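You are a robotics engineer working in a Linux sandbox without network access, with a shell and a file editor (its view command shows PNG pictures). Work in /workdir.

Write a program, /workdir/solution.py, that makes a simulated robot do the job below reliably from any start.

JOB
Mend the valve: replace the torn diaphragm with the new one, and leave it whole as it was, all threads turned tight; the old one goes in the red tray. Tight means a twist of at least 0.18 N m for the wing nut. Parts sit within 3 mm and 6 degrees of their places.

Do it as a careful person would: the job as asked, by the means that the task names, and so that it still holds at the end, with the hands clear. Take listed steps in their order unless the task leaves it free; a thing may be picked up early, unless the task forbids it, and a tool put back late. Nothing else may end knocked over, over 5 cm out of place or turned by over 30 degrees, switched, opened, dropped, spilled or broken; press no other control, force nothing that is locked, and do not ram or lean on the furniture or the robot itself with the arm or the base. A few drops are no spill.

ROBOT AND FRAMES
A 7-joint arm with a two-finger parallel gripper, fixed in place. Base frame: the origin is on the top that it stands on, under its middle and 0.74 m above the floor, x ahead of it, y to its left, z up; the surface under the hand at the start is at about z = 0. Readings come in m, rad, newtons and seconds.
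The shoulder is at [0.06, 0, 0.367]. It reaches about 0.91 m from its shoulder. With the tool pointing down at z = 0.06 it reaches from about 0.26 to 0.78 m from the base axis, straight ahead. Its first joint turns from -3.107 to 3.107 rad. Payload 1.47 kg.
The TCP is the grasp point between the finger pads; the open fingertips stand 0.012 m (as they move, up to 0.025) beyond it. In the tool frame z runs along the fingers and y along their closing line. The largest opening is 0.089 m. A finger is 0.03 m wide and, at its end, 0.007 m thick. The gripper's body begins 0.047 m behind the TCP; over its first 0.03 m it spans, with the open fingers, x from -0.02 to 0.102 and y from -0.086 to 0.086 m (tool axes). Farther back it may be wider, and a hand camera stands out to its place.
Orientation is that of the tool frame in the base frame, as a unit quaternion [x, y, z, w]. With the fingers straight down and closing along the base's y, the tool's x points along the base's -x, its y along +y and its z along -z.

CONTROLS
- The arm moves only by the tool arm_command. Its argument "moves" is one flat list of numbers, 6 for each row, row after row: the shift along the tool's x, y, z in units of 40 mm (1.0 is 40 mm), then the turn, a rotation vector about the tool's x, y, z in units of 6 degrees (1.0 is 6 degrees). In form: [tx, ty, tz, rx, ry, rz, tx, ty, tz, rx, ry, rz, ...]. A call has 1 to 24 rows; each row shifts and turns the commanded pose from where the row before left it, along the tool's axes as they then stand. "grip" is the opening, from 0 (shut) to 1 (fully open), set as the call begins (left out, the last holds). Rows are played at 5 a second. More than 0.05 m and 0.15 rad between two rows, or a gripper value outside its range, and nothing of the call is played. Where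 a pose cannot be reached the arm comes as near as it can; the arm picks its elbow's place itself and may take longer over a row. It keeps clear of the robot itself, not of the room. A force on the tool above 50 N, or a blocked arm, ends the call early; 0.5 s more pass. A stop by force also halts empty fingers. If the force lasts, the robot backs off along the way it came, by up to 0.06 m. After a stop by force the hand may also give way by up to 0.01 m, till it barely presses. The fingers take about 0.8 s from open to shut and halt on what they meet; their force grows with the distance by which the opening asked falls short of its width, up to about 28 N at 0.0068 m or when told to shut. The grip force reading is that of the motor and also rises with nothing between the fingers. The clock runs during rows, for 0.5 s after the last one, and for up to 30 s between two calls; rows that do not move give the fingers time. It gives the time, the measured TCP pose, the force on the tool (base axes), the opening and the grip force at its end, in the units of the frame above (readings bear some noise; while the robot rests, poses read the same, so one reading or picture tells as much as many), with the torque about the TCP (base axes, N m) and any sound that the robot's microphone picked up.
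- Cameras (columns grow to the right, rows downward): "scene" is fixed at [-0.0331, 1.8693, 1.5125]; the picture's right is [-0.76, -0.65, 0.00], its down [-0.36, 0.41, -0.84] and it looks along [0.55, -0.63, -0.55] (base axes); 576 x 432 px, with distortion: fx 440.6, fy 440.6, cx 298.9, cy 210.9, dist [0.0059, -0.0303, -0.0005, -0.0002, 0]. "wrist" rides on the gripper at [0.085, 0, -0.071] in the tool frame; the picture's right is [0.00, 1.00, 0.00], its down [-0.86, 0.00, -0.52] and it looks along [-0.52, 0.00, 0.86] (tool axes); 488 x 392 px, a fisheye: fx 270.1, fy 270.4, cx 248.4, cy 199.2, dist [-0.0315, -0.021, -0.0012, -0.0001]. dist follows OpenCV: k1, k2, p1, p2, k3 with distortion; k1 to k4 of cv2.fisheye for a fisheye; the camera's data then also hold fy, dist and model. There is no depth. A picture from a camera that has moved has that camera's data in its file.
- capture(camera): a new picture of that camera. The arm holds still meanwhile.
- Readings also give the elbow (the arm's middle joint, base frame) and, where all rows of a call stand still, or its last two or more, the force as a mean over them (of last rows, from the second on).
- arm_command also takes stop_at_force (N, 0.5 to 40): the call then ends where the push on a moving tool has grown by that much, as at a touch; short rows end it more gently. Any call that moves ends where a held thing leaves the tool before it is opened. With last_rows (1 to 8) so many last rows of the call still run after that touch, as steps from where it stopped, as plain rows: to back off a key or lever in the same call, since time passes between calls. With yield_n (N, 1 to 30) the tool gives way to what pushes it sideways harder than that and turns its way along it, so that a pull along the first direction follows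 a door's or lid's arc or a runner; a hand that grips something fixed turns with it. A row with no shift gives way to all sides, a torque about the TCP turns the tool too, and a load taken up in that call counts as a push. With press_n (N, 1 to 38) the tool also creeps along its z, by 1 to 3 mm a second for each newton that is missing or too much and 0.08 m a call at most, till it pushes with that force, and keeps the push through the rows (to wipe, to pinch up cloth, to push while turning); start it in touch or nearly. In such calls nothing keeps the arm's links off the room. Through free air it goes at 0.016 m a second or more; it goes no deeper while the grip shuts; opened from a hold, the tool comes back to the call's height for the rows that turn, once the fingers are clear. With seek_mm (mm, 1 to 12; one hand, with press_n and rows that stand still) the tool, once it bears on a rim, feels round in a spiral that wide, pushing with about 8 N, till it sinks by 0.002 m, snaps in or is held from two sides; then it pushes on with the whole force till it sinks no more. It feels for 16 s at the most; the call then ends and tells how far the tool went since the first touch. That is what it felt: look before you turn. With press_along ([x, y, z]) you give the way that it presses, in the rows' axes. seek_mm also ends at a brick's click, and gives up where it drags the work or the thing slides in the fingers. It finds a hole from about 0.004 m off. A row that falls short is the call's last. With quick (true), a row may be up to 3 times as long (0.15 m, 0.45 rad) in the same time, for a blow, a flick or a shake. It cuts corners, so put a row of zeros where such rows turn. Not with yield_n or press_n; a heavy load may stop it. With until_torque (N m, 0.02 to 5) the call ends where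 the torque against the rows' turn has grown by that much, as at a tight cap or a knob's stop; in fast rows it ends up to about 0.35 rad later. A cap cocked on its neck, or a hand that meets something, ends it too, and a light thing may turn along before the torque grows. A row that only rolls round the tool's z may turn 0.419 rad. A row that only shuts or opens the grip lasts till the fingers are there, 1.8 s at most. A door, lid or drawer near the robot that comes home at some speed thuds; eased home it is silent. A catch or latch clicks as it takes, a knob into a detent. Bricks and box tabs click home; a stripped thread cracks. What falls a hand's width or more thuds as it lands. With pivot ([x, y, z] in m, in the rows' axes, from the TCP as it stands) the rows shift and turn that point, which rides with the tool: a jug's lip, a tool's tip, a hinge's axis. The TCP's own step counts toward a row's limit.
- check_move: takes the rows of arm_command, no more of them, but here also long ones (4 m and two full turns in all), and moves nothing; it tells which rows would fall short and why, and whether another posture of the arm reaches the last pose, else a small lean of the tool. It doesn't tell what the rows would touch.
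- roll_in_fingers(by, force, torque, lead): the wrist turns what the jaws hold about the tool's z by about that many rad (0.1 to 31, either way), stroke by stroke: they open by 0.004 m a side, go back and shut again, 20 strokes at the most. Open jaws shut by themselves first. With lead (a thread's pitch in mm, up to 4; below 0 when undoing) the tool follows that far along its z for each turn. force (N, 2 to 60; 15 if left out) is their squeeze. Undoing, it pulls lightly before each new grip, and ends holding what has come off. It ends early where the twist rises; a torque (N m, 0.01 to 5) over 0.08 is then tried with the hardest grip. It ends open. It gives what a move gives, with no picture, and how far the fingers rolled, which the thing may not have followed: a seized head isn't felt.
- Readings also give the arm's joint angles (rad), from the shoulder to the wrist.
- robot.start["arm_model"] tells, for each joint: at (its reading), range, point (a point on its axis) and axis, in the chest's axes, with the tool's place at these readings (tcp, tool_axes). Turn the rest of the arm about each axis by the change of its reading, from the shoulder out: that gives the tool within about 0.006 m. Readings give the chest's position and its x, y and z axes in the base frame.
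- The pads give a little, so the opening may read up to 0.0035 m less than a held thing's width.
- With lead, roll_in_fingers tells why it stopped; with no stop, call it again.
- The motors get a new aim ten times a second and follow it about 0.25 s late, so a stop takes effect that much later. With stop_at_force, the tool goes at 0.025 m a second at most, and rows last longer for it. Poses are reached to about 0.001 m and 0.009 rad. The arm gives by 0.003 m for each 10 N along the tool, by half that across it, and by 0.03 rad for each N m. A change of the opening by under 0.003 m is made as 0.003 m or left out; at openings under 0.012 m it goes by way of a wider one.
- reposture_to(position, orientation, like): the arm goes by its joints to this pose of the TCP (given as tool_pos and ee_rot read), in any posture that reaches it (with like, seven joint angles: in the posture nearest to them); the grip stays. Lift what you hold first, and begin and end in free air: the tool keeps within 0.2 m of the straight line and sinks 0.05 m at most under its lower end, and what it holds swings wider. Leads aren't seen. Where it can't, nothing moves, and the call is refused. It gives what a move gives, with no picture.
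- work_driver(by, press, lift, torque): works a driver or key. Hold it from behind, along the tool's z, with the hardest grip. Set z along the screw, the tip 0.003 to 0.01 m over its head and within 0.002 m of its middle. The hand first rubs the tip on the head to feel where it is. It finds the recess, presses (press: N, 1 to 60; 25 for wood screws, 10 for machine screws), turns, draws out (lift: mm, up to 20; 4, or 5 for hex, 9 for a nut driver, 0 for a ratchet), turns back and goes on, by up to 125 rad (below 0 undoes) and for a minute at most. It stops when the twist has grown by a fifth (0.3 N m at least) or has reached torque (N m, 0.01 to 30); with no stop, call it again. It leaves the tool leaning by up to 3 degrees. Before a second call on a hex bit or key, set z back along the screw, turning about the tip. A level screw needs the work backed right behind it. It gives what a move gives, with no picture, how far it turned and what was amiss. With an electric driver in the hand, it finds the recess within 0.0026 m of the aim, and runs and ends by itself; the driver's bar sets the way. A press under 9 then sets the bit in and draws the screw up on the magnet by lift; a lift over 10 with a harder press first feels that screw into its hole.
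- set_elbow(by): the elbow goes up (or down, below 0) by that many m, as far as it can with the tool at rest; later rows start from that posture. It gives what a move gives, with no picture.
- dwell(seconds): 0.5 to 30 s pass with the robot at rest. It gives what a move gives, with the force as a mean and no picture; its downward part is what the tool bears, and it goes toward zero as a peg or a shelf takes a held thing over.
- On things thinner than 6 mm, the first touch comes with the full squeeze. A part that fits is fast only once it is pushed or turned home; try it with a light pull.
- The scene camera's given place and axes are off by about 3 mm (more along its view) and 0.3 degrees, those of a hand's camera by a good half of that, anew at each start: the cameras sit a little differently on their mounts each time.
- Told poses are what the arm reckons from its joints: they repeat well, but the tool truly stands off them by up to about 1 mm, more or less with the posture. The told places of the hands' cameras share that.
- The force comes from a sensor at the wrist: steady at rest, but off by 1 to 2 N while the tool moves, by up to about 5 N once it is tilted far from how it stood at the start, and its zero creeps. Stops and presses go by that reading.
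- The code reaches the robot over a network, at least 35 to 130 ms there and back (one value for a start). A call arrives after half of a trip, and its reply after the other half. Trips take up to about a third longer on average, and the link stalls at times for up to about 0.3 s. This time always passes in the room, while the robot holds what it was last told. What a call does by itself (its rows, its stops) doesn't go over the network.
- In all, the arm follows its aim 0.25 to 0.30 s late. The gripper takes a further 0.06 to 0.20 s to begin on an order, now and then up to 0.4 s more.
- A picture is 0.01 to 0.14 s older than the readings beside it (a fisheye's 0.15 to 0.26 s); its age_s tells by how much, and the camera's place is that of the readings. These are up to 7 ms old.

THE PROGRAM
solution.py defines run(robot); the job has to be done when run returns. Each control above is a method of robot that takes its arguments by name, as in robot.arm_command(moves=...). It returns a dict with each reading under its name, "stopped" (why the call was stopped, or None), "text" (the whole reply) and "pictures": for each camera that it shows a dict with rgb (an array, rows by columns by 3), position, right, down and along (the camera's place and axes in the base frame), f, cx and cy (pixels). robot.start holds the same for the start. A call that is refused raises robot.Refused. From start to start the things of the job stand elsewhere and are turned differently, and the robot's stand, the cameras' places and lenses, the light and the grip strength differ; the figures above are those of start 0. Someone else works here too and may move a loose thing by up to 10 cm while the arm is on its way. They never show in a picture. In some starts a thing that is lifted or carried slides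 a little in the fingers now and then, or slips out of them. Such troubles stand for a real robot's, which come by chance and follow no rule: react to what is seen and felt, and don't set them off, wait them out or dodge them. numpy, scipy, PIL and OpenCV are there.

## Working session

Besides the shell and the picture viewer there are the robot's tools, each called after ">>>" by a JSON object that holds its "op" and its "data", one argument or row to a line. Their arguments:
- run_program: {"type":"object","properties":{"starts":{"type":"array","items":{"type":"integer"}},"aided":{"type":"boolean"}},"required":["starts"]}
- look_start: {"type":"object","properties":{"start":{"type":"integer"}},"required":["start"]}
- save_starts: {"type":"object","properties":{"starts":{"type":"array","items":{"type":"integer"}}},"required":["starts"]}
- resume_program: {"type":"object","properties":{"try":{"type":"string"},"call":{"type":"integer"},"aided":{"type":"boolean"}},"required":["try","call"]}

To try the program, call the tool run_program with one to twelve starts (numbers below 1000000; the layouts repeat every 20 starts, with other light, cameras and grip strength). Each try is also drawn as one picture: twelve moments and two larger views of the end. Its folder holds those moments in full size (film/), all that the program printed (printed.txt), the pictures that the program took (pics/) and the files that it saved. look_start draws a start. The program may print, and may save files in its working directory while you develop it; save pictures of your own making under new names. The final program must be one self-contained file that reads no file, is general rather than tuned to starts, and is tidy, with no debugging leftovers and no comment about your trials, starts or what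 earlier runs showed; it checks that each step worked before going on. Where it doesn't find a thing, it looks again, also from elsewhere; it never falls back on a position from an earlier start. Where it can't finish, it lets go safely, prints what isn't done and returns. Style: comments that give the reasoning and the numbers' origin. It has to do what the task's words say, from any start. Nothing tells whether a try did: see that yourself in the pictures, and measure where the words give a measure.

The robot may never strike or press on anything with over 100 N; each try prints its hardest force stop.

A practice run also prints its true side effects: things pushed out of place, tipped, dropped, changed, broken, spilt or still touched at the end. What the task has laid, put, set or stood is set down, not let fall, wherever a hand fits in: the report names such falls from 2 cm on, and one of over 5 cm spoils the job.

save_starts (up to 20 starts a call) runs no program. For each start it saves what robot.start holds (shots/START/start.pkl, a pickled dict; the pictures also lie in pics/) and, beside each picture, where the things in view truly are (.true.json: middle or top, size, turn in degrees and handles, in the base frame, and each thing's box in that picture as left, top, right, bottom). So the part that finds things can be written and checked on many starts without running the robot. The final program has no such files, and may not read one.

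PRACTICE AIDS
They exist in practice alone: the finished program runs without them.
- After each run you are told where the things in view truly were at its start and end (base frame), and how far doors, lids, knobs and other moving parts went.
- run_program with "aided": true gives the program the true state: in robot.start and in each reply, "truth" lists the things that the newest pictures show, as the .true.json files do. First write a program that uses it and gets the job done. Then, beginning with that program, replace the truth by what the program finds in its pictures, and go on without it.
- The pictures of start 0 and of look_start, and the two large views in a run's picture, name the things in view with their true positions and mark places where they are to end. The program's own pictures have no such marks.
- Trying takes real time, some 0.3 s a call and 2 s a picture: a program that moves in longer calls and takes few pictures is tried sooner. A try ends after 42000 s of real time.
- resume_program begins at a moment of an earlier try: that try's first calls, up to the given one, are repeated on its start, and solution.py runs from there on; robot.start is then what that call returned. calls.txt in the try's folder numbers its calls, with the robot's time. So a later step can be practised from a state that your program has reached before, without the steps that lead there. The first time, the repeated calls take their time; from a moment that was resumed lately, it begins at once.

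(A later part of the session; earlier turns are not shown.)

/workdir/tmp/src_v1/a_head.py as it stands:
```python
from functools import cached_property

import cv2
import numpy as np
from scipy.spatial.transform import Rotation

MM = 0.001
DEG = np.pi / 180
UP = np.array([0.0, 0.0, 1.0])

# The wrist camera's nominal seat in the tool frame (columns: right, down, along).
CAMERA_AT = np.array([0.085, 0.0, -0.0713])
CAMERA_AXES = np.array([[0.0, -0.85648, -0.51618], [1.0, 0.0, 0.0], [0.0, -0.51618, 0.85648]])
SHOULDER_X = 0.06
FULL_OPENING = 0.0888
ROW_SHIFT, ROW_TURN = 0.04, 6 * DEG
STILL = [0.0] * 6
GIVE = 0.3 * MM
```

```bash
cd /workdir && ls src tmp && wc -l src/*.py && cat build.sh && cat src/a_head.py src/b_vision.py
```

```text
src:
a_head.py
b_vision.py
c_arm.py
d_parts.py
e_scene.py
f_grips.py
g_handling.py
h_job.py

tmp:
a.png
b.png
c.png
chk.py
col.py
crops.py
dev.py
devlog.py
drops.py
f_bon.png
f_bra.png
f_cap.png
f_coi.png
f_job_old.py
f_new.png
f_nut.png
f_plu.png
f_tor.png
fit3.py
fitdims.py
fitdims2.py
hooks.py
kin.py
kn_020_start0_bonnet.pk
kn_020_start0_cap.pk
kn_020_start0_first wing nut.pk
kn_020_start0_plunger.pk
kn_020_start0_second wing nut.pk
kn_020_start0_torn diaphragm.pk
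kn_020_start13_bonnet.pk
kn_020_start13_bracket.pk
kn_020_start13_cap.pk
kn_020_start13_plunger.pk
kn_020_start13_second wing nut.pk
kn_020_start13_torn diaphragm.pk
kn_020_start16_bracket.pk
kn_020_start16_cap.pk
kn_020_start16_coil.pk
kn_020_start16_second wing nut.pk
kn_020_start16_torn diaphragm.pk
kn_020_start3_bracket.pk
kn_020_start3_cap.pk
kn_020_start3_coil.pk
kn_020_start3_first wing nut.pk
kn_020_start3_plunger.pk
kn_020_start3_second wing nut.pk
kn_020_start3_torn diaphragm.pk
kn_020_start5_bonnet.pk
kn_020_start5_bracket.pk
kn_020_start5_cap.pk
kn_020_start5_coil.pk
kn_020_start5_first wing nut.pk
kn_020_start5_plunger.pk
kn_020_start5_torn diaphragm.pk
kn_020_start9_bonnet.pk
kn_020_start9_bracket.pk
kn_020_start9_coil.pk
kn_020_start9_first wing nut.pk
kn_020_start9_plunger.pk
kn_020_start9_second wing nut.pk
kn_020_start9_torn diaphragm.pk
known.pk
lib0.py
lib1.py
m.py
mont.py
o.png
o1.txt
o2.txt
ov.py
s0.png
s1.png
src_v1
t1.py
t2.py
t3.py
t4.py
t5.py
t6.py
t7.py
t8.py
t9.py
w0.png
w1.png
x_drop.py
x_lean.py
z.py
   20 src/a_head.py
  402 src/b_vision.py
  172 src/c_arm.py
  124 src/d_parts.py
  298 src/e_scene.py
  170 src/f_grips.py
  326 src/g_handling.py
  348 src/h_job.py
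 1860 total
#!/bin/bash
cd /workdir
if [ "$1" = final ]; then cat src/*.py > solution.py; else cat src/*.py tmp/hooks.py $@ > solution.py; fi
python3 -c "import ast;ast.parse(open('solution.py').read())"
from collections import Counter
from functools import cached_property, lru_cache
from itertools import islice

import cv2
import numpy as np
from scipy.spatial.transform import Rotation

MM = 0.001
DEG = np.pi / 180
UP = np.array([0.0, 0.0, 1.0])

# The wrist camera's nominal seat in the tool frame (columns: right, down, along).
CAMERA_AT = np.array([0.085, 0.0, -0.0713])
CAMERA_AXES = np.array([[0.0, -0.85648, -0.51618], [1.0, 0.0, 0.0], [0.0, -0.51618, 0.85648]])
SHOULDER_X = 0.06
FULL_OPENING = 0.0888
ROW_SHIFT, ROW_TURN = 0.04, 6 * DEG
STILL = [0.0] * 6
GIVE = 0.3 * MM


# --------------------------------------------------------------------------
# Geometry
# --------------------------------------------------------------------------

def about_z(angle):
    c, s = np.cos(angle), np.sin(angle)
    return np.array([[c, -s, 0.0], [s, c, 0.0], [0.0, 0.0, 1.0]])


def about_x(angle):
    return Rotation.from_rotvec([angle, 0, 0]).as_matrix()


def wrap(angle, period=2 * np.pi):
    return (angle + period / 2) % period - period / 2


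def unit(v):
    return v / np.maximum(np.linalg.norm(v, axis=-1, keepdims=True), 1e-12)


def dotted(start, end, spacing):
    """Points along a line, each with the line's direction."""
    count = max(2, int(np.linalg.norm(end - start) / spacing))
    points = start + np.outer((np.arange(count) + 0.5) / count, end - start)
    return np.hstack([points, np.tile(unit(end - start), (count, 1))])


@lru_cache(maxsize=None)
def fixed_edges(section, half, spacing):
    """The edges of a solid that don't depend on where it is seen from."""
    if isinstance(section, tuple):
        low, high = (np.array([[*corner, z] for corner in section]) for z in (-half, half))
        lines = [*zip(low, high), *zip(low, np.roll(low, 1, 0)), *zip(high, np.roll(high, 1, 0))]
        return np.vstack([dotted(start, end, spacing) for start, end in lines])
    angle = np.linspace(0, 2 * np.pi, max(12, int(2 * np.pi * section / spacing)), endpoint=False)
    c, s, zero = np.cos(angle), np.sin(angle), 0 * angle
    return np.vstack([np.column_stack([section * c, section * s, zero + z, -s, c, zero]) for z in (-half, half)])


@lru_cache(maxsize=None)
def side_faces(section):
    """Outward normals and distances of the sides of an anticlockwise polygon."""
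    corners = np.array(section)
    normals = unit((np.roll(corners, -1, 0) - corners)[:, ::-1] * [1, -1])
    return normals, (normals * corners).sum(1)


class Solid:
    """A cylinder or convex prism that runs from -half to half along its own z, placed in some frame (m).
    Its section is a radius, or a tuple of corners."""

    def __init__(self, section, half, middle, axes=np.eye(3)):
        self.section, self.half, self.middle, self.axes = section, half, np.array(middle, float), axes
        self.is_round = not isinstance(section, tuple)

    def moved(self, turn, shift):
        return Solid(self.section, self.half, turn @ self.middle + shift, turn @ self.axes)

    def outline(self, eye, spacing):
        """Points on the edges that may show from the eye, with their tangents."""
        edges = [fixed_edges(self.section, self.half, round(spacing, 4))]
        if self.is_round:
            eye = (eye - self.middle) @ self.axes
            spread = np.arccos(min(1.0, self.section / max(np.hypot(eye[0], eye[1]), 1e-9)))
            for side in np.arctan2(eye[1], eye[0]) + np.array([-spread, spread]):
                top = np.array([self.section * np.cos(side), self.section * np.sin(side), self.half])
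                edges.append(dotted(top * [1, 1, -1], top, spacing))
        edges = np.vstack(edges)
        return edges[:, :3] @ self.axes.T + self.middle, edges[:, 3:] @ self.axes.T

    def entry(self, eye, rays, grow=0.0):
        """At what multiple of each ray from the eye the solid begins; inf where it is missed."""
        eye, rays = (eye - self.middle) @ self.axes, rays @ self.axes
        closing, room = np.outer(rays[:, 2], [1, -1]), self.half + grow - eye[2] * np.array([1, -1])
        if not self.is_round:
            normals, distances = side_faces(self.section)
            closing = np.hstack([closing, rays[:, :2] @ normals.T])
            room = np.r_[room, distances + grow - normals @ eye[:2]]
        crossing = room / np.where(closing == 0, 1e-12, closing)
        near, far = np.where(closing < 0, crossing, -np.inf).max(1), np.where(closing < 0, np.inf, crossing).min(1)
        if self.is_round:
            a, b = (rays[:, :2] ** 2).sum(1) + 1e-18, rays[:, :2] @ eye[:2]
            square = b * b - a * (eye[:2] @ eye[:2] - (self.section + grow) ** 2)
            root = np.sqrt(np.maximum(square, 0.0))
            near, far = np.where(square > 0, np.maximum(near, (-b - root) / a), np.inf), np.minimum(far, (root - b) / a)
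        return np.where((near < far) & (far > 0), near, np.inf)

    def contains(self, points, grow=0.0):
        local = (points - self.middle) @ self.axes
        if self.is_round:
            beyond = np.hypot(local[:, 0], local[:, 1]) - self.section
        else:
            normals, distances = side_faces(self.section)
            beyond = (local[:, :2] @ normals.T - distances).max(1)
        return np.maximum(beyond, np.abs(local[:, 2]) - self.half) < grow


# A solid with these axes runs along y, and its section is given in x and z.
ALONG_Y = np.array([[1.0, 0, 0], [0, 0, -1], [0, 1, 0]])


def box(x0, x1, y0, y1, z0, z1):
    """A box between the given faces (mm)."""
    x, y, z = np.abs([x1 - x0, y1 - y0, z1 - z0]) * MM / 2
    return Solid(((x, y), (-x, y), (-x, -y), (x, -y)), z, np.array([x0 + x1, y0 + y1, z0 + z1]) * MM / 2)


def post(diameter, z0, z1, x=0.0):
    """An upright cylinder (mm)."""
    return Solid(diameter * MM / 2, (z1 - z0) * MM / 2, np.array([x, 0, (z0 + z1) / 2]) * MM)


def pipe(diameter, y0, y1, z):
    """A cylinder that lies along y (mm)."""
    return Solid(diameter * MM / 2, abs(y1 - y0) * MM / 2, np.array([0, (y0 + y1) / 2, z]) * MM, ALONG_Y)


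def plate(corners, thickness):
    """An upright plate with these corners in x and z (mm)."""
    return Solid(tuple((x * MM, z * MM) for x, z in corners), thickness * MM / 2, np.zeros(3), ALONG_Y)


def skin(solids, spacing=2 * MM):
    """Points along all the solids' edges, and along some sides of the round ones."""
    eyes = np.array([[1.0, 1.0, 1.0], [1.0, -1.0, -1.0], [-1.0, 1.0, -1.0]])
    return np.vstack([solid.outline(solid.middle + eye, spacing)[0]
                      for solid in solids for eye in (eyes if solid.is_round else eyes[:1])])


def placed(solids, turn, shift):
    return [solid.moved(turn, shift) for solid in solids]


def tip_depth(gap):
    """How far the fingertips stand beyond the TCP; found by touching the bench at these openings."""
    return np.interp(gap, np.array([0, 13, 27, 40, 53, 70, 89]) * MM,
                     np.array([24.5, 25, 25, 24.1, 22.4, 18.6, 12.2]) * MM)


def finger_boxes(gap):
    """Faces of both fingers in the tool frame (mm): the 30 x 7 mm ends, and the wider linkage behind them."""
    tip, inner = tip_depth(gap) / MM, gap / MM / 2
    sections = [(15, 7, tip - 17, tip), (15, 13, tip - 42, tip - 17), (20, 45, tip - 90, tip - 42)]
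    return [(-half, half, *sorted([side * inner, side * (inner + thickness)]), back, front)
            for half, thickness, back, front in sections for side in (-1, 1)]


def hand_boxes(gap):
    """The fingers, the gripper's body, and the camera and wrist with a margin for what is wider farther back."""
    return np.array([*finger_boxes(gap), (-20, 102, -86, 86, -77, -47), (-45, 110, -88, 88, -260, -77)]) * MM


@lru_cache(maxsize=64)
def hand_points(gap, spacing=12 * MM):
    """Points that fill the hand."""
    grids = [np.meshgrid(*(np.linspace(low, high, int((high - low) / spacing) + 2) for low, high in faces.reshape(3, 2)))
             for faces in hand_boxes(gap)]
    return np.vstack([np.stack(grid, -1).reshape(-1, 3) for grid in grids])


# --------------------------------------------------------------------------
# Pictures
# --------------------------------------------------------------------------

def direction_of(normals):
    return np.rint(np.arctan2(normals[:, 1], normals[:, 0]) / np.pi * 8).astype(int) % 8


class View:
    """A wrist picture, with the camera's place corrected by the calibration of its mount."""

    def __init__(self, picture, gap, mount):
        self.picture, self.gap = picture, gap
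        told = np.column_stack([picture['right'], picture['down'], picture['along']])
        # The camera's axes are told to four decimals, so they also give the best tool pose.
        self.tool_axes = Rotation.from_matrix(told @ CAMERA_AXES.T).as_matrix()
        self.tool = np.array(picture['position']) - self.tool_axes @ CAMERA_AT
        self.hand = placed([box(*faces) for faces in finger_boxes(gap)], self.tool_axes, self.tool)
        self.remount(mount)
        self.rgb = cv2.GaussianBlur(picture['rgb'].astype(np.float32), (0, 0), 0.7)

    def remount(self, mount):
        """mount: the camera's shift and rotation vector from its nominal seat, in tool axes."""
        self.eye = self.tool + self.tool_axes @ (CAMERA_AT + mount[:3])
        self.axes = self.tool_axes @ Rotation.from_rotvec(mount[3:6]).as_matrix() @ CAMERA_AXES

    def project(self, points):
        lens = self.picture
        local = (points - self.eye) @ self.axes
        off = np.maximum(np.hypot(local[..., 0], local[..., 1]), 1e-12)
        angle = np.minimum(np.arctan2(off, local[..., 2]), 1.4)
        scale = angle * np.polyval([*lens['dist'][3::-1], 1.0], angle ** 2) / off
        return np.stack([lens['cx'] + lens['f'] * scale * local[..., 0],
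                         lens['cy'] + lens['fy'] * scale * local[..., 1]], -1)

    def rays(self, pixels):
        lens = self.picture
        flat = (np.asarray(pixels, float) - [lens['cx'], lens['cy']]) / [lens['f'], lens['fy']]
        bent = np.maximum(np.linalg.norm(flat, axis=-1, keepdims=True), 1e-12)
        angle = bent
        for _ in range(6):
            angle = bent / np.polyval([*lens['dist'][3::-1], 1.0], np.minimum(angle, 1.4) ** 2)
        return np.concatenate([flat / bent * np.sin(angle), np.cos(angle)], -1) @ self.axes.T

    def on_level(self, pixels, z):
        rays = self.rays(pixels)
        return self.eye + rays * (z - self.eye[2]) / np.minimum(rays[..., 2:], -1e-6)

    def shows(self, points, fingers=2 * MM):
        """Which points lie in the picture, clear of its dark corners, the hand's body and the fingers."""
        pixels = self.project(points)
        height, width = self.rgb.shape[:2]
        clear = (pixels > 6).all(1) & (pixels[:, 0] < width - 6) & (pixels[:, 1] < height - 50)
        clear &= np.linalg.norm(pixels - [width / 2, height / 2], axis=1) < 0.51 * width
        for solid in self.hand:
            clear &= solid.entry(self.eye, points - self.eye, fingers) > 1
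        return clear

    def sample(self, pixels, image=None):
        image = self.rgb if image is None else image
        flat = np.asarray(pixels, np.float32).reshape(-1, 2)
        # cv2.remap wants a map of fewer than 32767 rows and columns.
        padded = np.zeros((-(-max(len(flat), 1) // 1024) * 1024, 2), np.float32)
        padded[:len(flat)] = flat
        values = cv2.remap(image, padded.reshape(-1, 1024, 2), None, cv2.INTER_LINEAR,
                           borderMode=cv2.BORDER_REPLICATE)
        return values.reshape(len(padded), -1)[:len(flat)].reshape(*np.shape(pixels)[:-1], -1)

    def edges(self, solids, others=(), spacing=1.5 * MM, fingers=2 * MM):
        """The solids' visible edge points, and the edges' normals in the picture."""
        parts = [solid.outline(self.eye, spacing) for solid in solids]
        points, tangents = np.vstack([p[0] for p in parts]), np.vstack([p[1] for p in parts])
        seen = self.shows(points, fingers)
        for solid in [*solids, *others]:
            seen &= solid.entry(self.eye, points - self.eye, -0.05 * MM) > 1
        along = unit(self.project(points + 0.1 * MM * tangents) - self.project(points))
        return points[seen], along[seen, ::-1] * [1, -1]

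    def snap_to_edges(self, points, normals, reach):
        """Where the picture's edge crosses each normal, within reach (px), and how sure that is."""
        steps = np.arange(-reach - 1.0, reach + 1.01, 0.5)
        start = self.project(points)
        line = start[:, None] + steps[None, :, None] * normals[:, None]
        side = normals[:, None, ::-1] * [1, -1]
        colour = sum(self.sample(line + k * side) for k in (-1, 0, 1)) / 3
        # The root of the grey level evens out edges in light and in shade.
        colour = np.sqrt(colour + 8)
        slope = np.linalg.norm(colour[:, 2:] - colour[:, :-2], axis=2)
        before, middle, after = slope[:, :-2], slope[:, 1:-1], slope[:, 2:]
        steps = steps[2:-2]
        merit = np.where((middle >= before) & (middle > after), middle, 0.0)
        merit = np.sqrt(merit) * np.exp(-0.5 * (steps / (0.7 * reach)) ** 2)
        best = (np.arange(len(points)), merit.argmax(1))
        curve = np.minimum(before[best] - 2 * middle[best] + after[best], -1e-6)
        shift = steps[best[1]] + 0.5 * np.clip(0.5 * (before[best] - after[best]) / curve, -0.5, 0.5)
        sure = np.where(merit[best] > 0, np.clip((middle[best] - 0.15) / 0.6, 0, 1), 0.0)
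        return start + shift[:, None] * normals, sure

    def edge_maps(self, known):
        """For eight directions of the normal, how surely such an edge passes near each pixel,
        leaving out the edges that the known solids account for."""
        colour = np.sqrt(self.rgb + 8)
        dx, dy = (cv2.Sobel(colour, cv2.CV_32F, *order) / 8 for order in ((1, 0), (0, 1)))
        slopes = [np.linalg.norm(dx * np.cos(a) + dy * np.sin(a), axis=2) for a in np.arange(8) * np.pi / 8]
        maps = [np.clip((slopes[k] - slopes[k - 4] - 0.1) / 0.45, 0, 1).astype(np.float32) for k in range(8)]
        if known:
            points, normals = self.edges(known, spacing=MM)
            for pixel, kind in zip(np.rint(self.project(points)).astype(int).tolist(), direction_of(normals)):
                for k in (kind - 1, kind, kind - 7):
                    cv2.circle(maps[k], pixel, 2, 0.0, -1)
        return np.array([cv2.GaussianBlur(m, (0, 0), 0.8) for m in maps])

    @cached_property
    def tints(self):
        """Log red, green and blue against the bench's wood, which takes out the light's strength and cast."""
        logs = np.log(self.rgb + 6)
        red, green, blue = np.moveaxis(logs, 2, 0)
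        woody = (abs(red - green - 0.3) < 0.17) & (abs(green - blue - 0.33) < 0.22)
        woody[:, :100] = woody[:, -100:] = woody[-130:] = False
        return logs - (np.median(logs[woody], axis=0) if woody.sum() > 500 else np.log([150, 115, 85])).astype(np.float32)

    def painted(self, paint):
        """Mask of the pixels that have one of the PAINTS."""
        return PAINTS[paint](*np.moveaxis(self.tints, 2, 0)).astype(np.float32)

    def plan(self, paint, points):
        """Which of the points show, in that paint."""
        return (self.sample(self.project(points), self.painted(paint))[:, 0] > 0.5) & self.shows(points)


# Limits lie halfway between each colour's tint and that of the nearest other colour in the scene.
PAINTS = {
    'wood': lambda r, g, b: (abs(r - g) < 0.08) & (abs(b - g) < 0.10) & (g < 0.24) & (g > -0.9),
    'red': lambda r, g, b: r - g > 0.4,
    'yellow': lambda r, g, b: (g - b > 0.18) & (g - r > -0.1) & (g - r < 0.3) & (g > -0.6),
    'green': lambda r, g, b: (g - r > 0.55) & (g - b > -0.25),
    'blue': lambda r, g, b: (b - r > 0.62) & (b - g > 0.38),
}


def confirmed(views, solids, others=(), fingers=2 * MM):
    """For each visible edge point in each view, how surely the picture has an edge within about a pixel."""
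    marks = [np.zeros(0)]
    for view in views:
        points, normals = view.edges(solids, others, fingers=fingers)
        if len(points):
            found, sure = view.snap_to_edges(points, normals, 2.0)
            marks.append(sure * np.exp(-0.5 * ((found - view.project(points)) ** 2).sum(1)))
    return np.concatenate(marks)


def agreement(views, solids, others=(), fingers=2 * MM):
    """The share of the solids' visible edges that the pictures confirm; a few points alone prove little."""
    marks = confirmed(views, solids, others, fingers)
    return float(marks.sum() / max(len(marks), 30))


# Twists (shift, rotation vector) that a fitted model may make.
SHIFTS = np.eye(6)[:2]
SHIFTS_AND_YAW = np.eye(6)[[0, 1, 5]]
ANY_TWIST = np.eye(6)


def fit_edges(views, solids, position, axes, others=(), freedom=SHIFTS_AND_YAW, reaches=(5, 3, 2, 2), mount=None):
    """Move a model until its edges lie on those in the pictures; returns its position and axes.

    Each round looks for the edges within one of the reaches (px). If a mount is given, the
    camera's seat is fitted as well, in place."""
    size = np.linalg.norm(skin(solids, 6 * MM), axis=1).max()
    twists = freedom * np.repeat([MM, MM / size], 3)
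    seats = np.diag([MM] * 3 + [3 * MM] * 3) if mount is not None else np.zeros((0, 6))
    for reach in reaches:
        misses, slopes, weights = [], [], []
        for view in views:
            points, normals = view.edges(placed(solids, axes, position), others, max(MM, size / 40))
            if not len(points):
                continue
            found, sure = view.snap_to_edges(points, normals, reach)
            pixels = view.project(points)
            moved = [view.project(points + t[:3] + np.cross(t[3:], points - position)) for t in twists]
            for seat in seats:
                view.remount(mount + seat)
                moved.append(view.project(points))
            misses.append(((found - pixels) * normals).sum(1))
            slopes.append(np.column_stack([((m - pixels) * normals).sum(1) for m in moved]))
            weights.append(sure)
        if not misses:
            break
        miss, slope, sure = np.concatenate(misses), np.vstack(slopes), np.concatenate(weights)
        step, tether = np.zeros(slope.shape[1]), np.zeros(slope.shape[1])
        if mount is not None:
            tether[len(twists):] = mount / np.diag(seats)
        # Edges that belong to something else are weighted down; the seat is tied to its nominal place.
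        stiffness = np.r_[np.full(len(twists), 0.3), np.full(len(seats), 4.0)]
        for _ in range(5):
            weight = sure / (1 + ((miss - slope @ step) / (0.3 * reach)) ** 2)
            step = np.linalg.solve(slope.T @ (slope * weight[:, None]) + np.diag(stiffness),
                                   slope.T @ (weight * miss) - stiffness * tether)
        twist = step[:len(twists)] @ twists
        position, axes = position + twist[:3], Rotation.from_rotvec(twist[3:]).as_matrix() @ axes
        if mount is not None:
            mount += step[len(twists):] @ seats
            for view in views:
                view.remount(mount)
    return position, axes


TILE = 48 * MM


def tiles_round(middle, radius):
    """Middles of the square tiles that cover a level disc."""
    steps = np.arange(-round(radius / TILE), round(radius / TILE) + 1) * TILE
    return [middle + [x, y, 0] for x in steps for y in steps if np.hypot(x, y) < radius + TILE / 2]


def likely_poses(views, solids, guesses, known, count):
    """Slide a model over the tile round each guessed pose, in steps of 2 mm; returns the poses that meet
    the most edges. Within a tile the model looks alike, so its outline is worked out only once."""
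    spacing = np.linalg.norm(skin(solids, 6 * MM), axis=1).max() / 10
    steps = np.linspace(-TILE / 2, TILE / 2, 25)
    shifts = np.stack(np.meshgrid(steps, steps, [0.0]), -1).reshape(-1, 3)
    probes = np.eye(3)[:2] * TILE / 3
    edge_maps, poses = [view.edge_maps(known) for view in views], []
    for position, axes in guesses:
        shape, support, total = placed(solids, axes, position), np.zeros(len(shifts)), 10 * len(views)
        for view, maps in zip(views, edge_maps):
            points, normals = view.edges(shape, spacing=spacing, fingers=-5 * MM)
            slopes = np.array([view.project(points + p) - view.project(points - p) for p in probes]) / (2 * TILE / 3)
            u, v = np.moveaxis(np.rint(view.project(points) + np.tensordot(shifts[:, :2], slopes, 1)).astype(int), 2, 0)
            support += maps[direction_of(normals), v.clip(0, maps.shape[1] - 1), u.clip(0, maps.shape[2] - 1)].sum(1)
            total += len(points)
        poses.append((support.max() / total, position + shifts[support.argmax()], axes))
    # One busy spot must not take all the places.
    chosen = []
    for _, position, axes in sorted(poses, key=lambda pose: -pose[0]):
        if len(chosen) < count and sum(np.linalg.norm(position - other) < 15 * MM for other, _ in chosen) < 6:
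            chosen.append((position, axes))
    return chosen
```

```bash
cd /workdir && cat src/c_arm.py src/d_parts.py
```

```text
# --------------------------------------------------------------------------
# The arm
# --------------------------------------------------------------------------

class Trouble(Exception):
    """A step that did not work."""


def leaned(axes, lean):
    """Tool axes turned about the closing line; a lean above 0 tips the fingers towards the camera's side."""
    return axes @ Rotation.from_rotvec([0, lean, 0]).as_matrix()


def pointing_down(yaw, lean=0.0):
    """Tool axes with the camera's side towards yaw."""
    return leaned(about_z(yaw) @ np.diag([1.0, -1.0, -1.0]), lean)


def yaw_of(axes):
    return np.arctan2(axes[1, 0], axes[0, 0])


def angle_between(axes, other):
    return Rotation.from_matrix(axes.T @ other).magnitude()


def bearing(point):
    """Direction of a point from the shoulder."""
    return np.arctan2(point[1], point[0] - SHOULDER_X)


def reach_of(point):
    return np.hypot(point[..., 0] - SHOULDER_X, point[..., 1])


def roll_of(position, axes):
    """How far the last joint is from the middle of its range of +-175 degrees."""
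    return wrap(yaw_of(axes) - bearing(position))


def at_height(point, z):
    return np.array([point[0], point[1], z], float)


def level_distance(point, other):
    return np.hypot(point[..., 0] - other[0], point[..., 1] - other[1])


def poses_between(start, start_axes, end, end_axes, step, turn):
    """Poses along a straight line, both ends included, rolling the way that keeps the last joint in its range."""
    roll = bearing(end) + roll_of(end, end_axes) - bearing(start) - roll_of(start, start_axes)
    tilt = Rotation.from_matrix((about_z(roll) @ start_axes).T @ end_axes).as_rotvec()
    count = max(1, int(np.ceil(max(np.linalg.norm(end - start) / step, (abs(roll) + np.linalg.norm(tilt)) / turn))))
    return [(start + (end - start) * t, about_z(roll * t) @ start_axes @ Rotation.from_rotvec(tilt * t).as_matrix())
            for t in np.linspace(0, 1, count + 1)]


def rows_through(poses, step, turn):
    stages = [poses[0]] + [pose for a, b in zip(poses, poses[1:]) for pose in poses_between(*a, *b, step, turn)[1:]]
    return [[*(a.T @ (end - start) / ROW_SHIFT), *(Rotation.from_matrix(a.T @ b).as_rotvec() / ROW_TURN)]
            for (start, a), (end, b) in zip(stages, stages[1:])]


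class Arm:
    """Turns poses in the base frame into rows. Rows count from the commanded pose, which the
    robot doesn't tell, so it is tracked here and pulled towards the measured one in free air."""

    def __init__(self, robot):
        self.robot, self.now = robot, robot.start
        self.aim, self.aim_axes = self.position, self.axes
        self.mount = np.zeros(6)
        self.sounds = ''

    @property
    def position(self):
        return np.array(self.now['tool_pos'], float)

    @property
    def axes(self):
        return Rotation.from_quat(self.now['ee_rot']).as_matrix()

    @property
    def force(self):
        return np.array(self.now.get('mean force', self.now['force']), float)

    @property
    def twist(self):
        """The torque about the vertical; above 0 it resists a clockwise turn."""
        return self.now['moment'][2]

    @property
    def gap(self):
        return self.now['finger_gap']

    def call(self, control, **arguments):
        try:
            reply = getattr(self.robot, control)(**arguments)
        except self.robot.Refused as refusal:
            raise Trouble(f'the robot refused a call: {refusal}')
        self.sounds += str(reply.get('heard', ''))
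        return reply

    def play(self, rows, opening=None, **options):
        if opening is not None:
            options['grip'] = float(np.clip(opening / FULL_OPENING, 0, 1))
        self.now = self.call('arm_command', moves=np.ravel(rows).tolist(), **options)
        return self.now['stopped']

    def rest(self, rows=3, opening=None):
        """Stand still, to let the fingers move or to get the force as a mean."""
        self.play([STILL] * rows, opening)
        return self.force

    def resync(self):
        self.aim, self.aim_axes = self.position, self.axes

    def press(self, force, rows=2, **options):
        """Push down with that force. The commanded pose ends deeper than the tool by what the arm gives."""
        self.play([STILL] * rows, press_n=force, **options)
        self.resync()
        self.aim[2] -= self.now['force'][2] * GIVE

    def move(self, position, axes=None, via=(), step=30 * MM, turn=0.14, free=True, after=0, **options):
        """Go in straight lines, then stand still for so many rows. Returns why the robot stopped short, or None."""
        position = np.array(position, float)
        axes = self.aim_axes if axes is None else axes
        start, start_axes = self.aim, self.aim_axes
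        rows = rows_through([(start, start_axes), *via, (position, axes)], step, turn) + [STILL] * after
        self.aim, self.aim_axes = position, axes
        for part in np.array_split(np.array(rows, float), -(-len(rows) // 24)):
            stopped = self.play(part, **options)
            if stopped:
                # After a touch the commanded pose lies on the row's line, as far as the tool got.
                way = unit(position - start)
                self.aim = start + way * (way @ (self.position - start))
                if via or 'line' not in stopped or angle_between(axes, start_axes) > 0.02:
                    self.resync()
                return stopped
        if free:
            # Poses scatter by up to 1 mm and 0.009 rad; more than that is a drift of the tracked pose.
            miss = self.position - self.aim
            twist = Rotation.from_matrix(self.aim_axes.T @ self.axes).as_rotvec()
            self.aim = self.aim + miss * (1.0 if np.linalg.norm(miss) > 1.8 * MM else 0.3)
            self.aim_axes = self.aim_axes @ Rotation.from_rotvec(
                twist * (1.0 if np.linalg.norm(twist) > 0.012 else 0.3)).as_matrix()
        return None

    def settle(self, position, axes, within):
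        """Step on until the measured place is that near, sideways, to the wanted one."""
        for _ in range(4):
            if level_distance(self.position, position) < within and abs(self.position[2] - position[2]) < 0.8 * MM:
                break
            self.aim = self.aim + 0.6 * (self.position - self.aim)
            self.move(position, axes, free=False, after=1)

    def reaches(self, *poses):
        """Whether straight lines through these poses are in reach from here."""
        rows = rows_through([(self.aim, self.aim_axes), *poses], step=0.15, turn=0.8)
        return 'every row is in reach' in self.call('check_move', moves=np.ravel(rows).tolist())['text']

    def reposture(self, position, axes):
        """Go by the joints into the elbow-up posture, in which the arm's plane is upright."""
        self.now = self.call('reposture_to', position=position.tolist(),
                             orientation=Rotation.from_matrix(axes).as_quat().tolist(),
                             like=[float(bearing(position)), 0.2, 0.0, 2.2, 0.0, 0.7, -float(roll_of(position, axes))])
        self.aim, self.aim_axes = position, axes

    def look(self):
        self.now = {**self.now, **self.call('capture', camera='wrist')}
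        return View(self.now['pictures']['wrist'], self.gap, self.mount)


# --------------------------------------------------------------------------
# The valve and its parts (mm; sizes fitted to pictures of them from many sides)
# --------------------------------------------------------------------------

STUD_X = 43.0
PITCH = 0.8 * MM
TRAY_FLOOR = 4 * MM

# x runs from stud to stud; the thin port and the coil's terminals point to -y.
VALVE_BODY = [
    box(-75, 75, -55, 55, 0, 13.6), post(43, 13.6, 45), box(-53.5, 53.5, -10.5, 10.5, 13.6, 23),
    pipe(14.7, -15, -50.2, 28), pipe(26, 15, 49.2, 29),
    *(post(11, 23, 69, x) for x in (-STUD_X, STUD_X)), *(post(4.6, 69, 85, x) for x in (-STUD_X, STUD_X))]


class Pinch:
    """A way to hold a part (mm): its width there, the line on which the pads then bear, the direction
    in which the fingers close (None: any way across its z), and the gap that they read, if less."""

    def __init__(self, width, start, end, across=None, gap=None):
        self.width, self.gap, self.across = width * MM, (gap or width) * MM, across
        count = int(np.linalg.norm(np.subtract(end, start))) + 1
        self.line = np.linspace(start, end, count) * MM

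    def matches(self, gap):
        """Whether the fingers read as they should in this hold; how far rubber gives depends on the grip's strength."""
        if self.gap < self.width:
            return self.gap / 2 < gap < self.width
        return abs(gap - self.gap) < 1.6 * MM


def across_z(width, z0, z1, across=None, gap=None):
    return Pinch(width, (0, 0, z0), (0, 0, z1), across, gap)


class Part:
    """A loose part, and what is known of it. Its z is 0 at its foot; bores count as solids, for their rims.

    pinches: the first is the usual one, with the fingertips at tips above the foot.
    seat: the height of its foot on the valve. It begins to engage at entry above that, and
        stops short of it by proud until it is screwed or pressed home.
    period: the turn about z after which it looks the same, 0 for a round part.
    rests: the tilts and spins in which it can lie, besides standing (degrees).
    reversible: it is the same either way up.
    where: 'valve' (in its seat), 'hand', 'loose' (seen lying or standing) or 'lost'."""

    def __init__(self, name, solids, pinches, tips, seat, entry, rests, proud=0.0, period=0, reversible=False,
                 paint=None, x=0.0, yaw=0):
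        self.name, self.solids, self.pinches, self.paint = name, solids, pinches, paint
        self.tips, self.entry, self.proud = tips * MM, entry * MM, proud * MM
        self.period, self.reversible, self.is_nut = period * DEG, reversible, x != 0
        self.seat, self.seat_yaw = np.array([x, 0, seat]) * MM, yaw * DEG
        self.rests = [np.eye(3)] + [about_x(tilt * DEG) @ about_z(spin * DEG) for tilt, spin in rests]
        self.skin = skin(solids)
        self.radius, self.height = np.hypot(*self.skin[:, :2].T).max(), self.skin[:, 2].max() + self.skin[:, 2].min()
        self.core = 0.6 * self.skin + 0.2 * self.height * UP
        self.where, self.position, self.axes = 'valve', None, np.eye(3)
        self.spot = self.hold = None
        self.rise = 0.0           # of a nut along its stud
        self.put = None           # where the hand last let it go: 'bench', 'tray' or 'valve'
        self.fastened = False
        self.failed_grips = []    # its place and the tool's axes at each
        self.missed_at = []       # places where a close look did not show it

    @property
    def shape(self):
        return placed(self.solids, self.axes, self.position)

    @property
    def middle(self):
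        return self.position + self.axes[:, 2] * self.height / 2

    @property
    def upright(self):
        return self.axes[2, 2] > np.cos(4 * DEG)

    def resting(self, point, axes):
        """The pose in which it lies with these axes on a level through the point, its middle over the point."""
        drop = 0.0 if axes[2, 2] > 0.9999 else (self.skin @ axes[2]).min()
        return point - at_height(axes[:, 2] * self.height / 2, drop), axes

    def attitudes(self, rests, step=12 * DEG):
        """Each of the rests at each turn about the vertical that makes a difference."""
        return [about_z(yaw) @ rest for rest in rests
                for yaw in np.arange(0, max(self.period if abs(rest[2, 2]) > 0.99 else 2 * np.pi, step) - 0.01, step)]

    def lay(self, position, axes):
        """Note that it lies loose in this pose; of the two poses of a reversible part, take the upright one."""
        if self.reversible and axes[2, 2] < 0:
            position, axes = position + axes[:, 2] * self.height, axes @ about_x(np.pi)
        self.where, self.position, self.axes = 'loose', position, axes


def make_parts():
    """The parts in the order in which they come off; then the spare."""
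    x, y = np.eye(3)[:2]
    pins = [box(20.7, 26.7, side * 3.2, side * 4.8, 13, 17.5) for side in (-1, 1)]
    coil = [post(33.6, 1, 29), post(15.5, 1, 29), box(14, 20.7, -7.5, 7.5, 8.5, 21.5), *pins]
    wing = plate([(5.2, 2.3), (11.8, 5.4), (13.8, 12.4), (13.1, 15), (8.7, 16), (5, 9.1)], 2.5)
    nut = dict(solids=[post(11.5, 0, 8.5), post(4.8, 0, 8.5), wing, wing.moved(about_z(np.pi), np.zeros(3))],
               pinches=[across_z(12, 1, 8, y), across_z(28, 10, 14, x)],
               tips=2, seat=75, entry=10, proud=4.6, rests=[(90, 0), (121, 0), (180, 0)], period=180)
    bracket = [box(-55, 55, -17, 17, 0, 5.6), post(15.6, 0, 5.6), post(5.5, 0, 5.6, -STUD_X), post(5.5, 0, 5.6, STUD_X)]
    # The rubber stem gives so far that the fingers read 8 mm.
    diaphragm = dict(pinches=[across_z(15, 6, 17, gap=8)], tips=8, seat=45, entry=5, rests=[(110, 0), (180, 0)])
    return [
        Part('cap', [post(23.7, 0, 11.5), post(15.5, 0, 8)], [across_z(24, 1, 11)],
             tips=1.5, seat=106, entry=7, proud=1.2, rests=[(90, 0), (180, 0)], paint='yellow'),
        Part('coil', coil, [across_z(33.8, 2, 28, y), across_z(33.8, 2, 28)], tips=18, seat=75, entry=38,
             rests=[(90, spin) for spin in range(-40, 91, 26)], period=360, reversible=True, paint='green', yaw=-90),
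        Part('first wing nut', **nut, x=STUD_X),
        Part('second wing nut', **nut, x=-STUD_X),
        Part('bracket', bracket, [Pinch(33.8, (-15, 0, 3), (15, 0, 3), y)],
             tips=0.8, seat=69, entry=44, rests=[(25, 0), (90, 0)], period=180, reversible=True),
        Part('bonnet', [post(41.4, 0, 23.8), post(35, 0, 15), post(14.6, 23.8, 67.2)],
             [across_z(14.8, 26, 66), across_z(42, 2, 22)], tips=42, seat=45, entry=40, rests=[(107, 0)]),
        Part('plunger', [post(7.6, 0.5, 29.5)], [across_z(8, 1, 29)],
             tips=15, seat=55, entry=8, rests=[(90, 0)], reversible=True),
        Part('torn diaphragm', [post(24.8, 0, 3.6), post(14.6, 3.6, 12), post(14.6, 12, 18), post(8.3, 10, 18)],
             **diaphragm),
        Part('new diaphragm', [post(25, 0, 2.2), post(14.6, 2.2, 17.2), post(8.5, 10, 17.2)], **diaphragm,
             paint='blue')]
```

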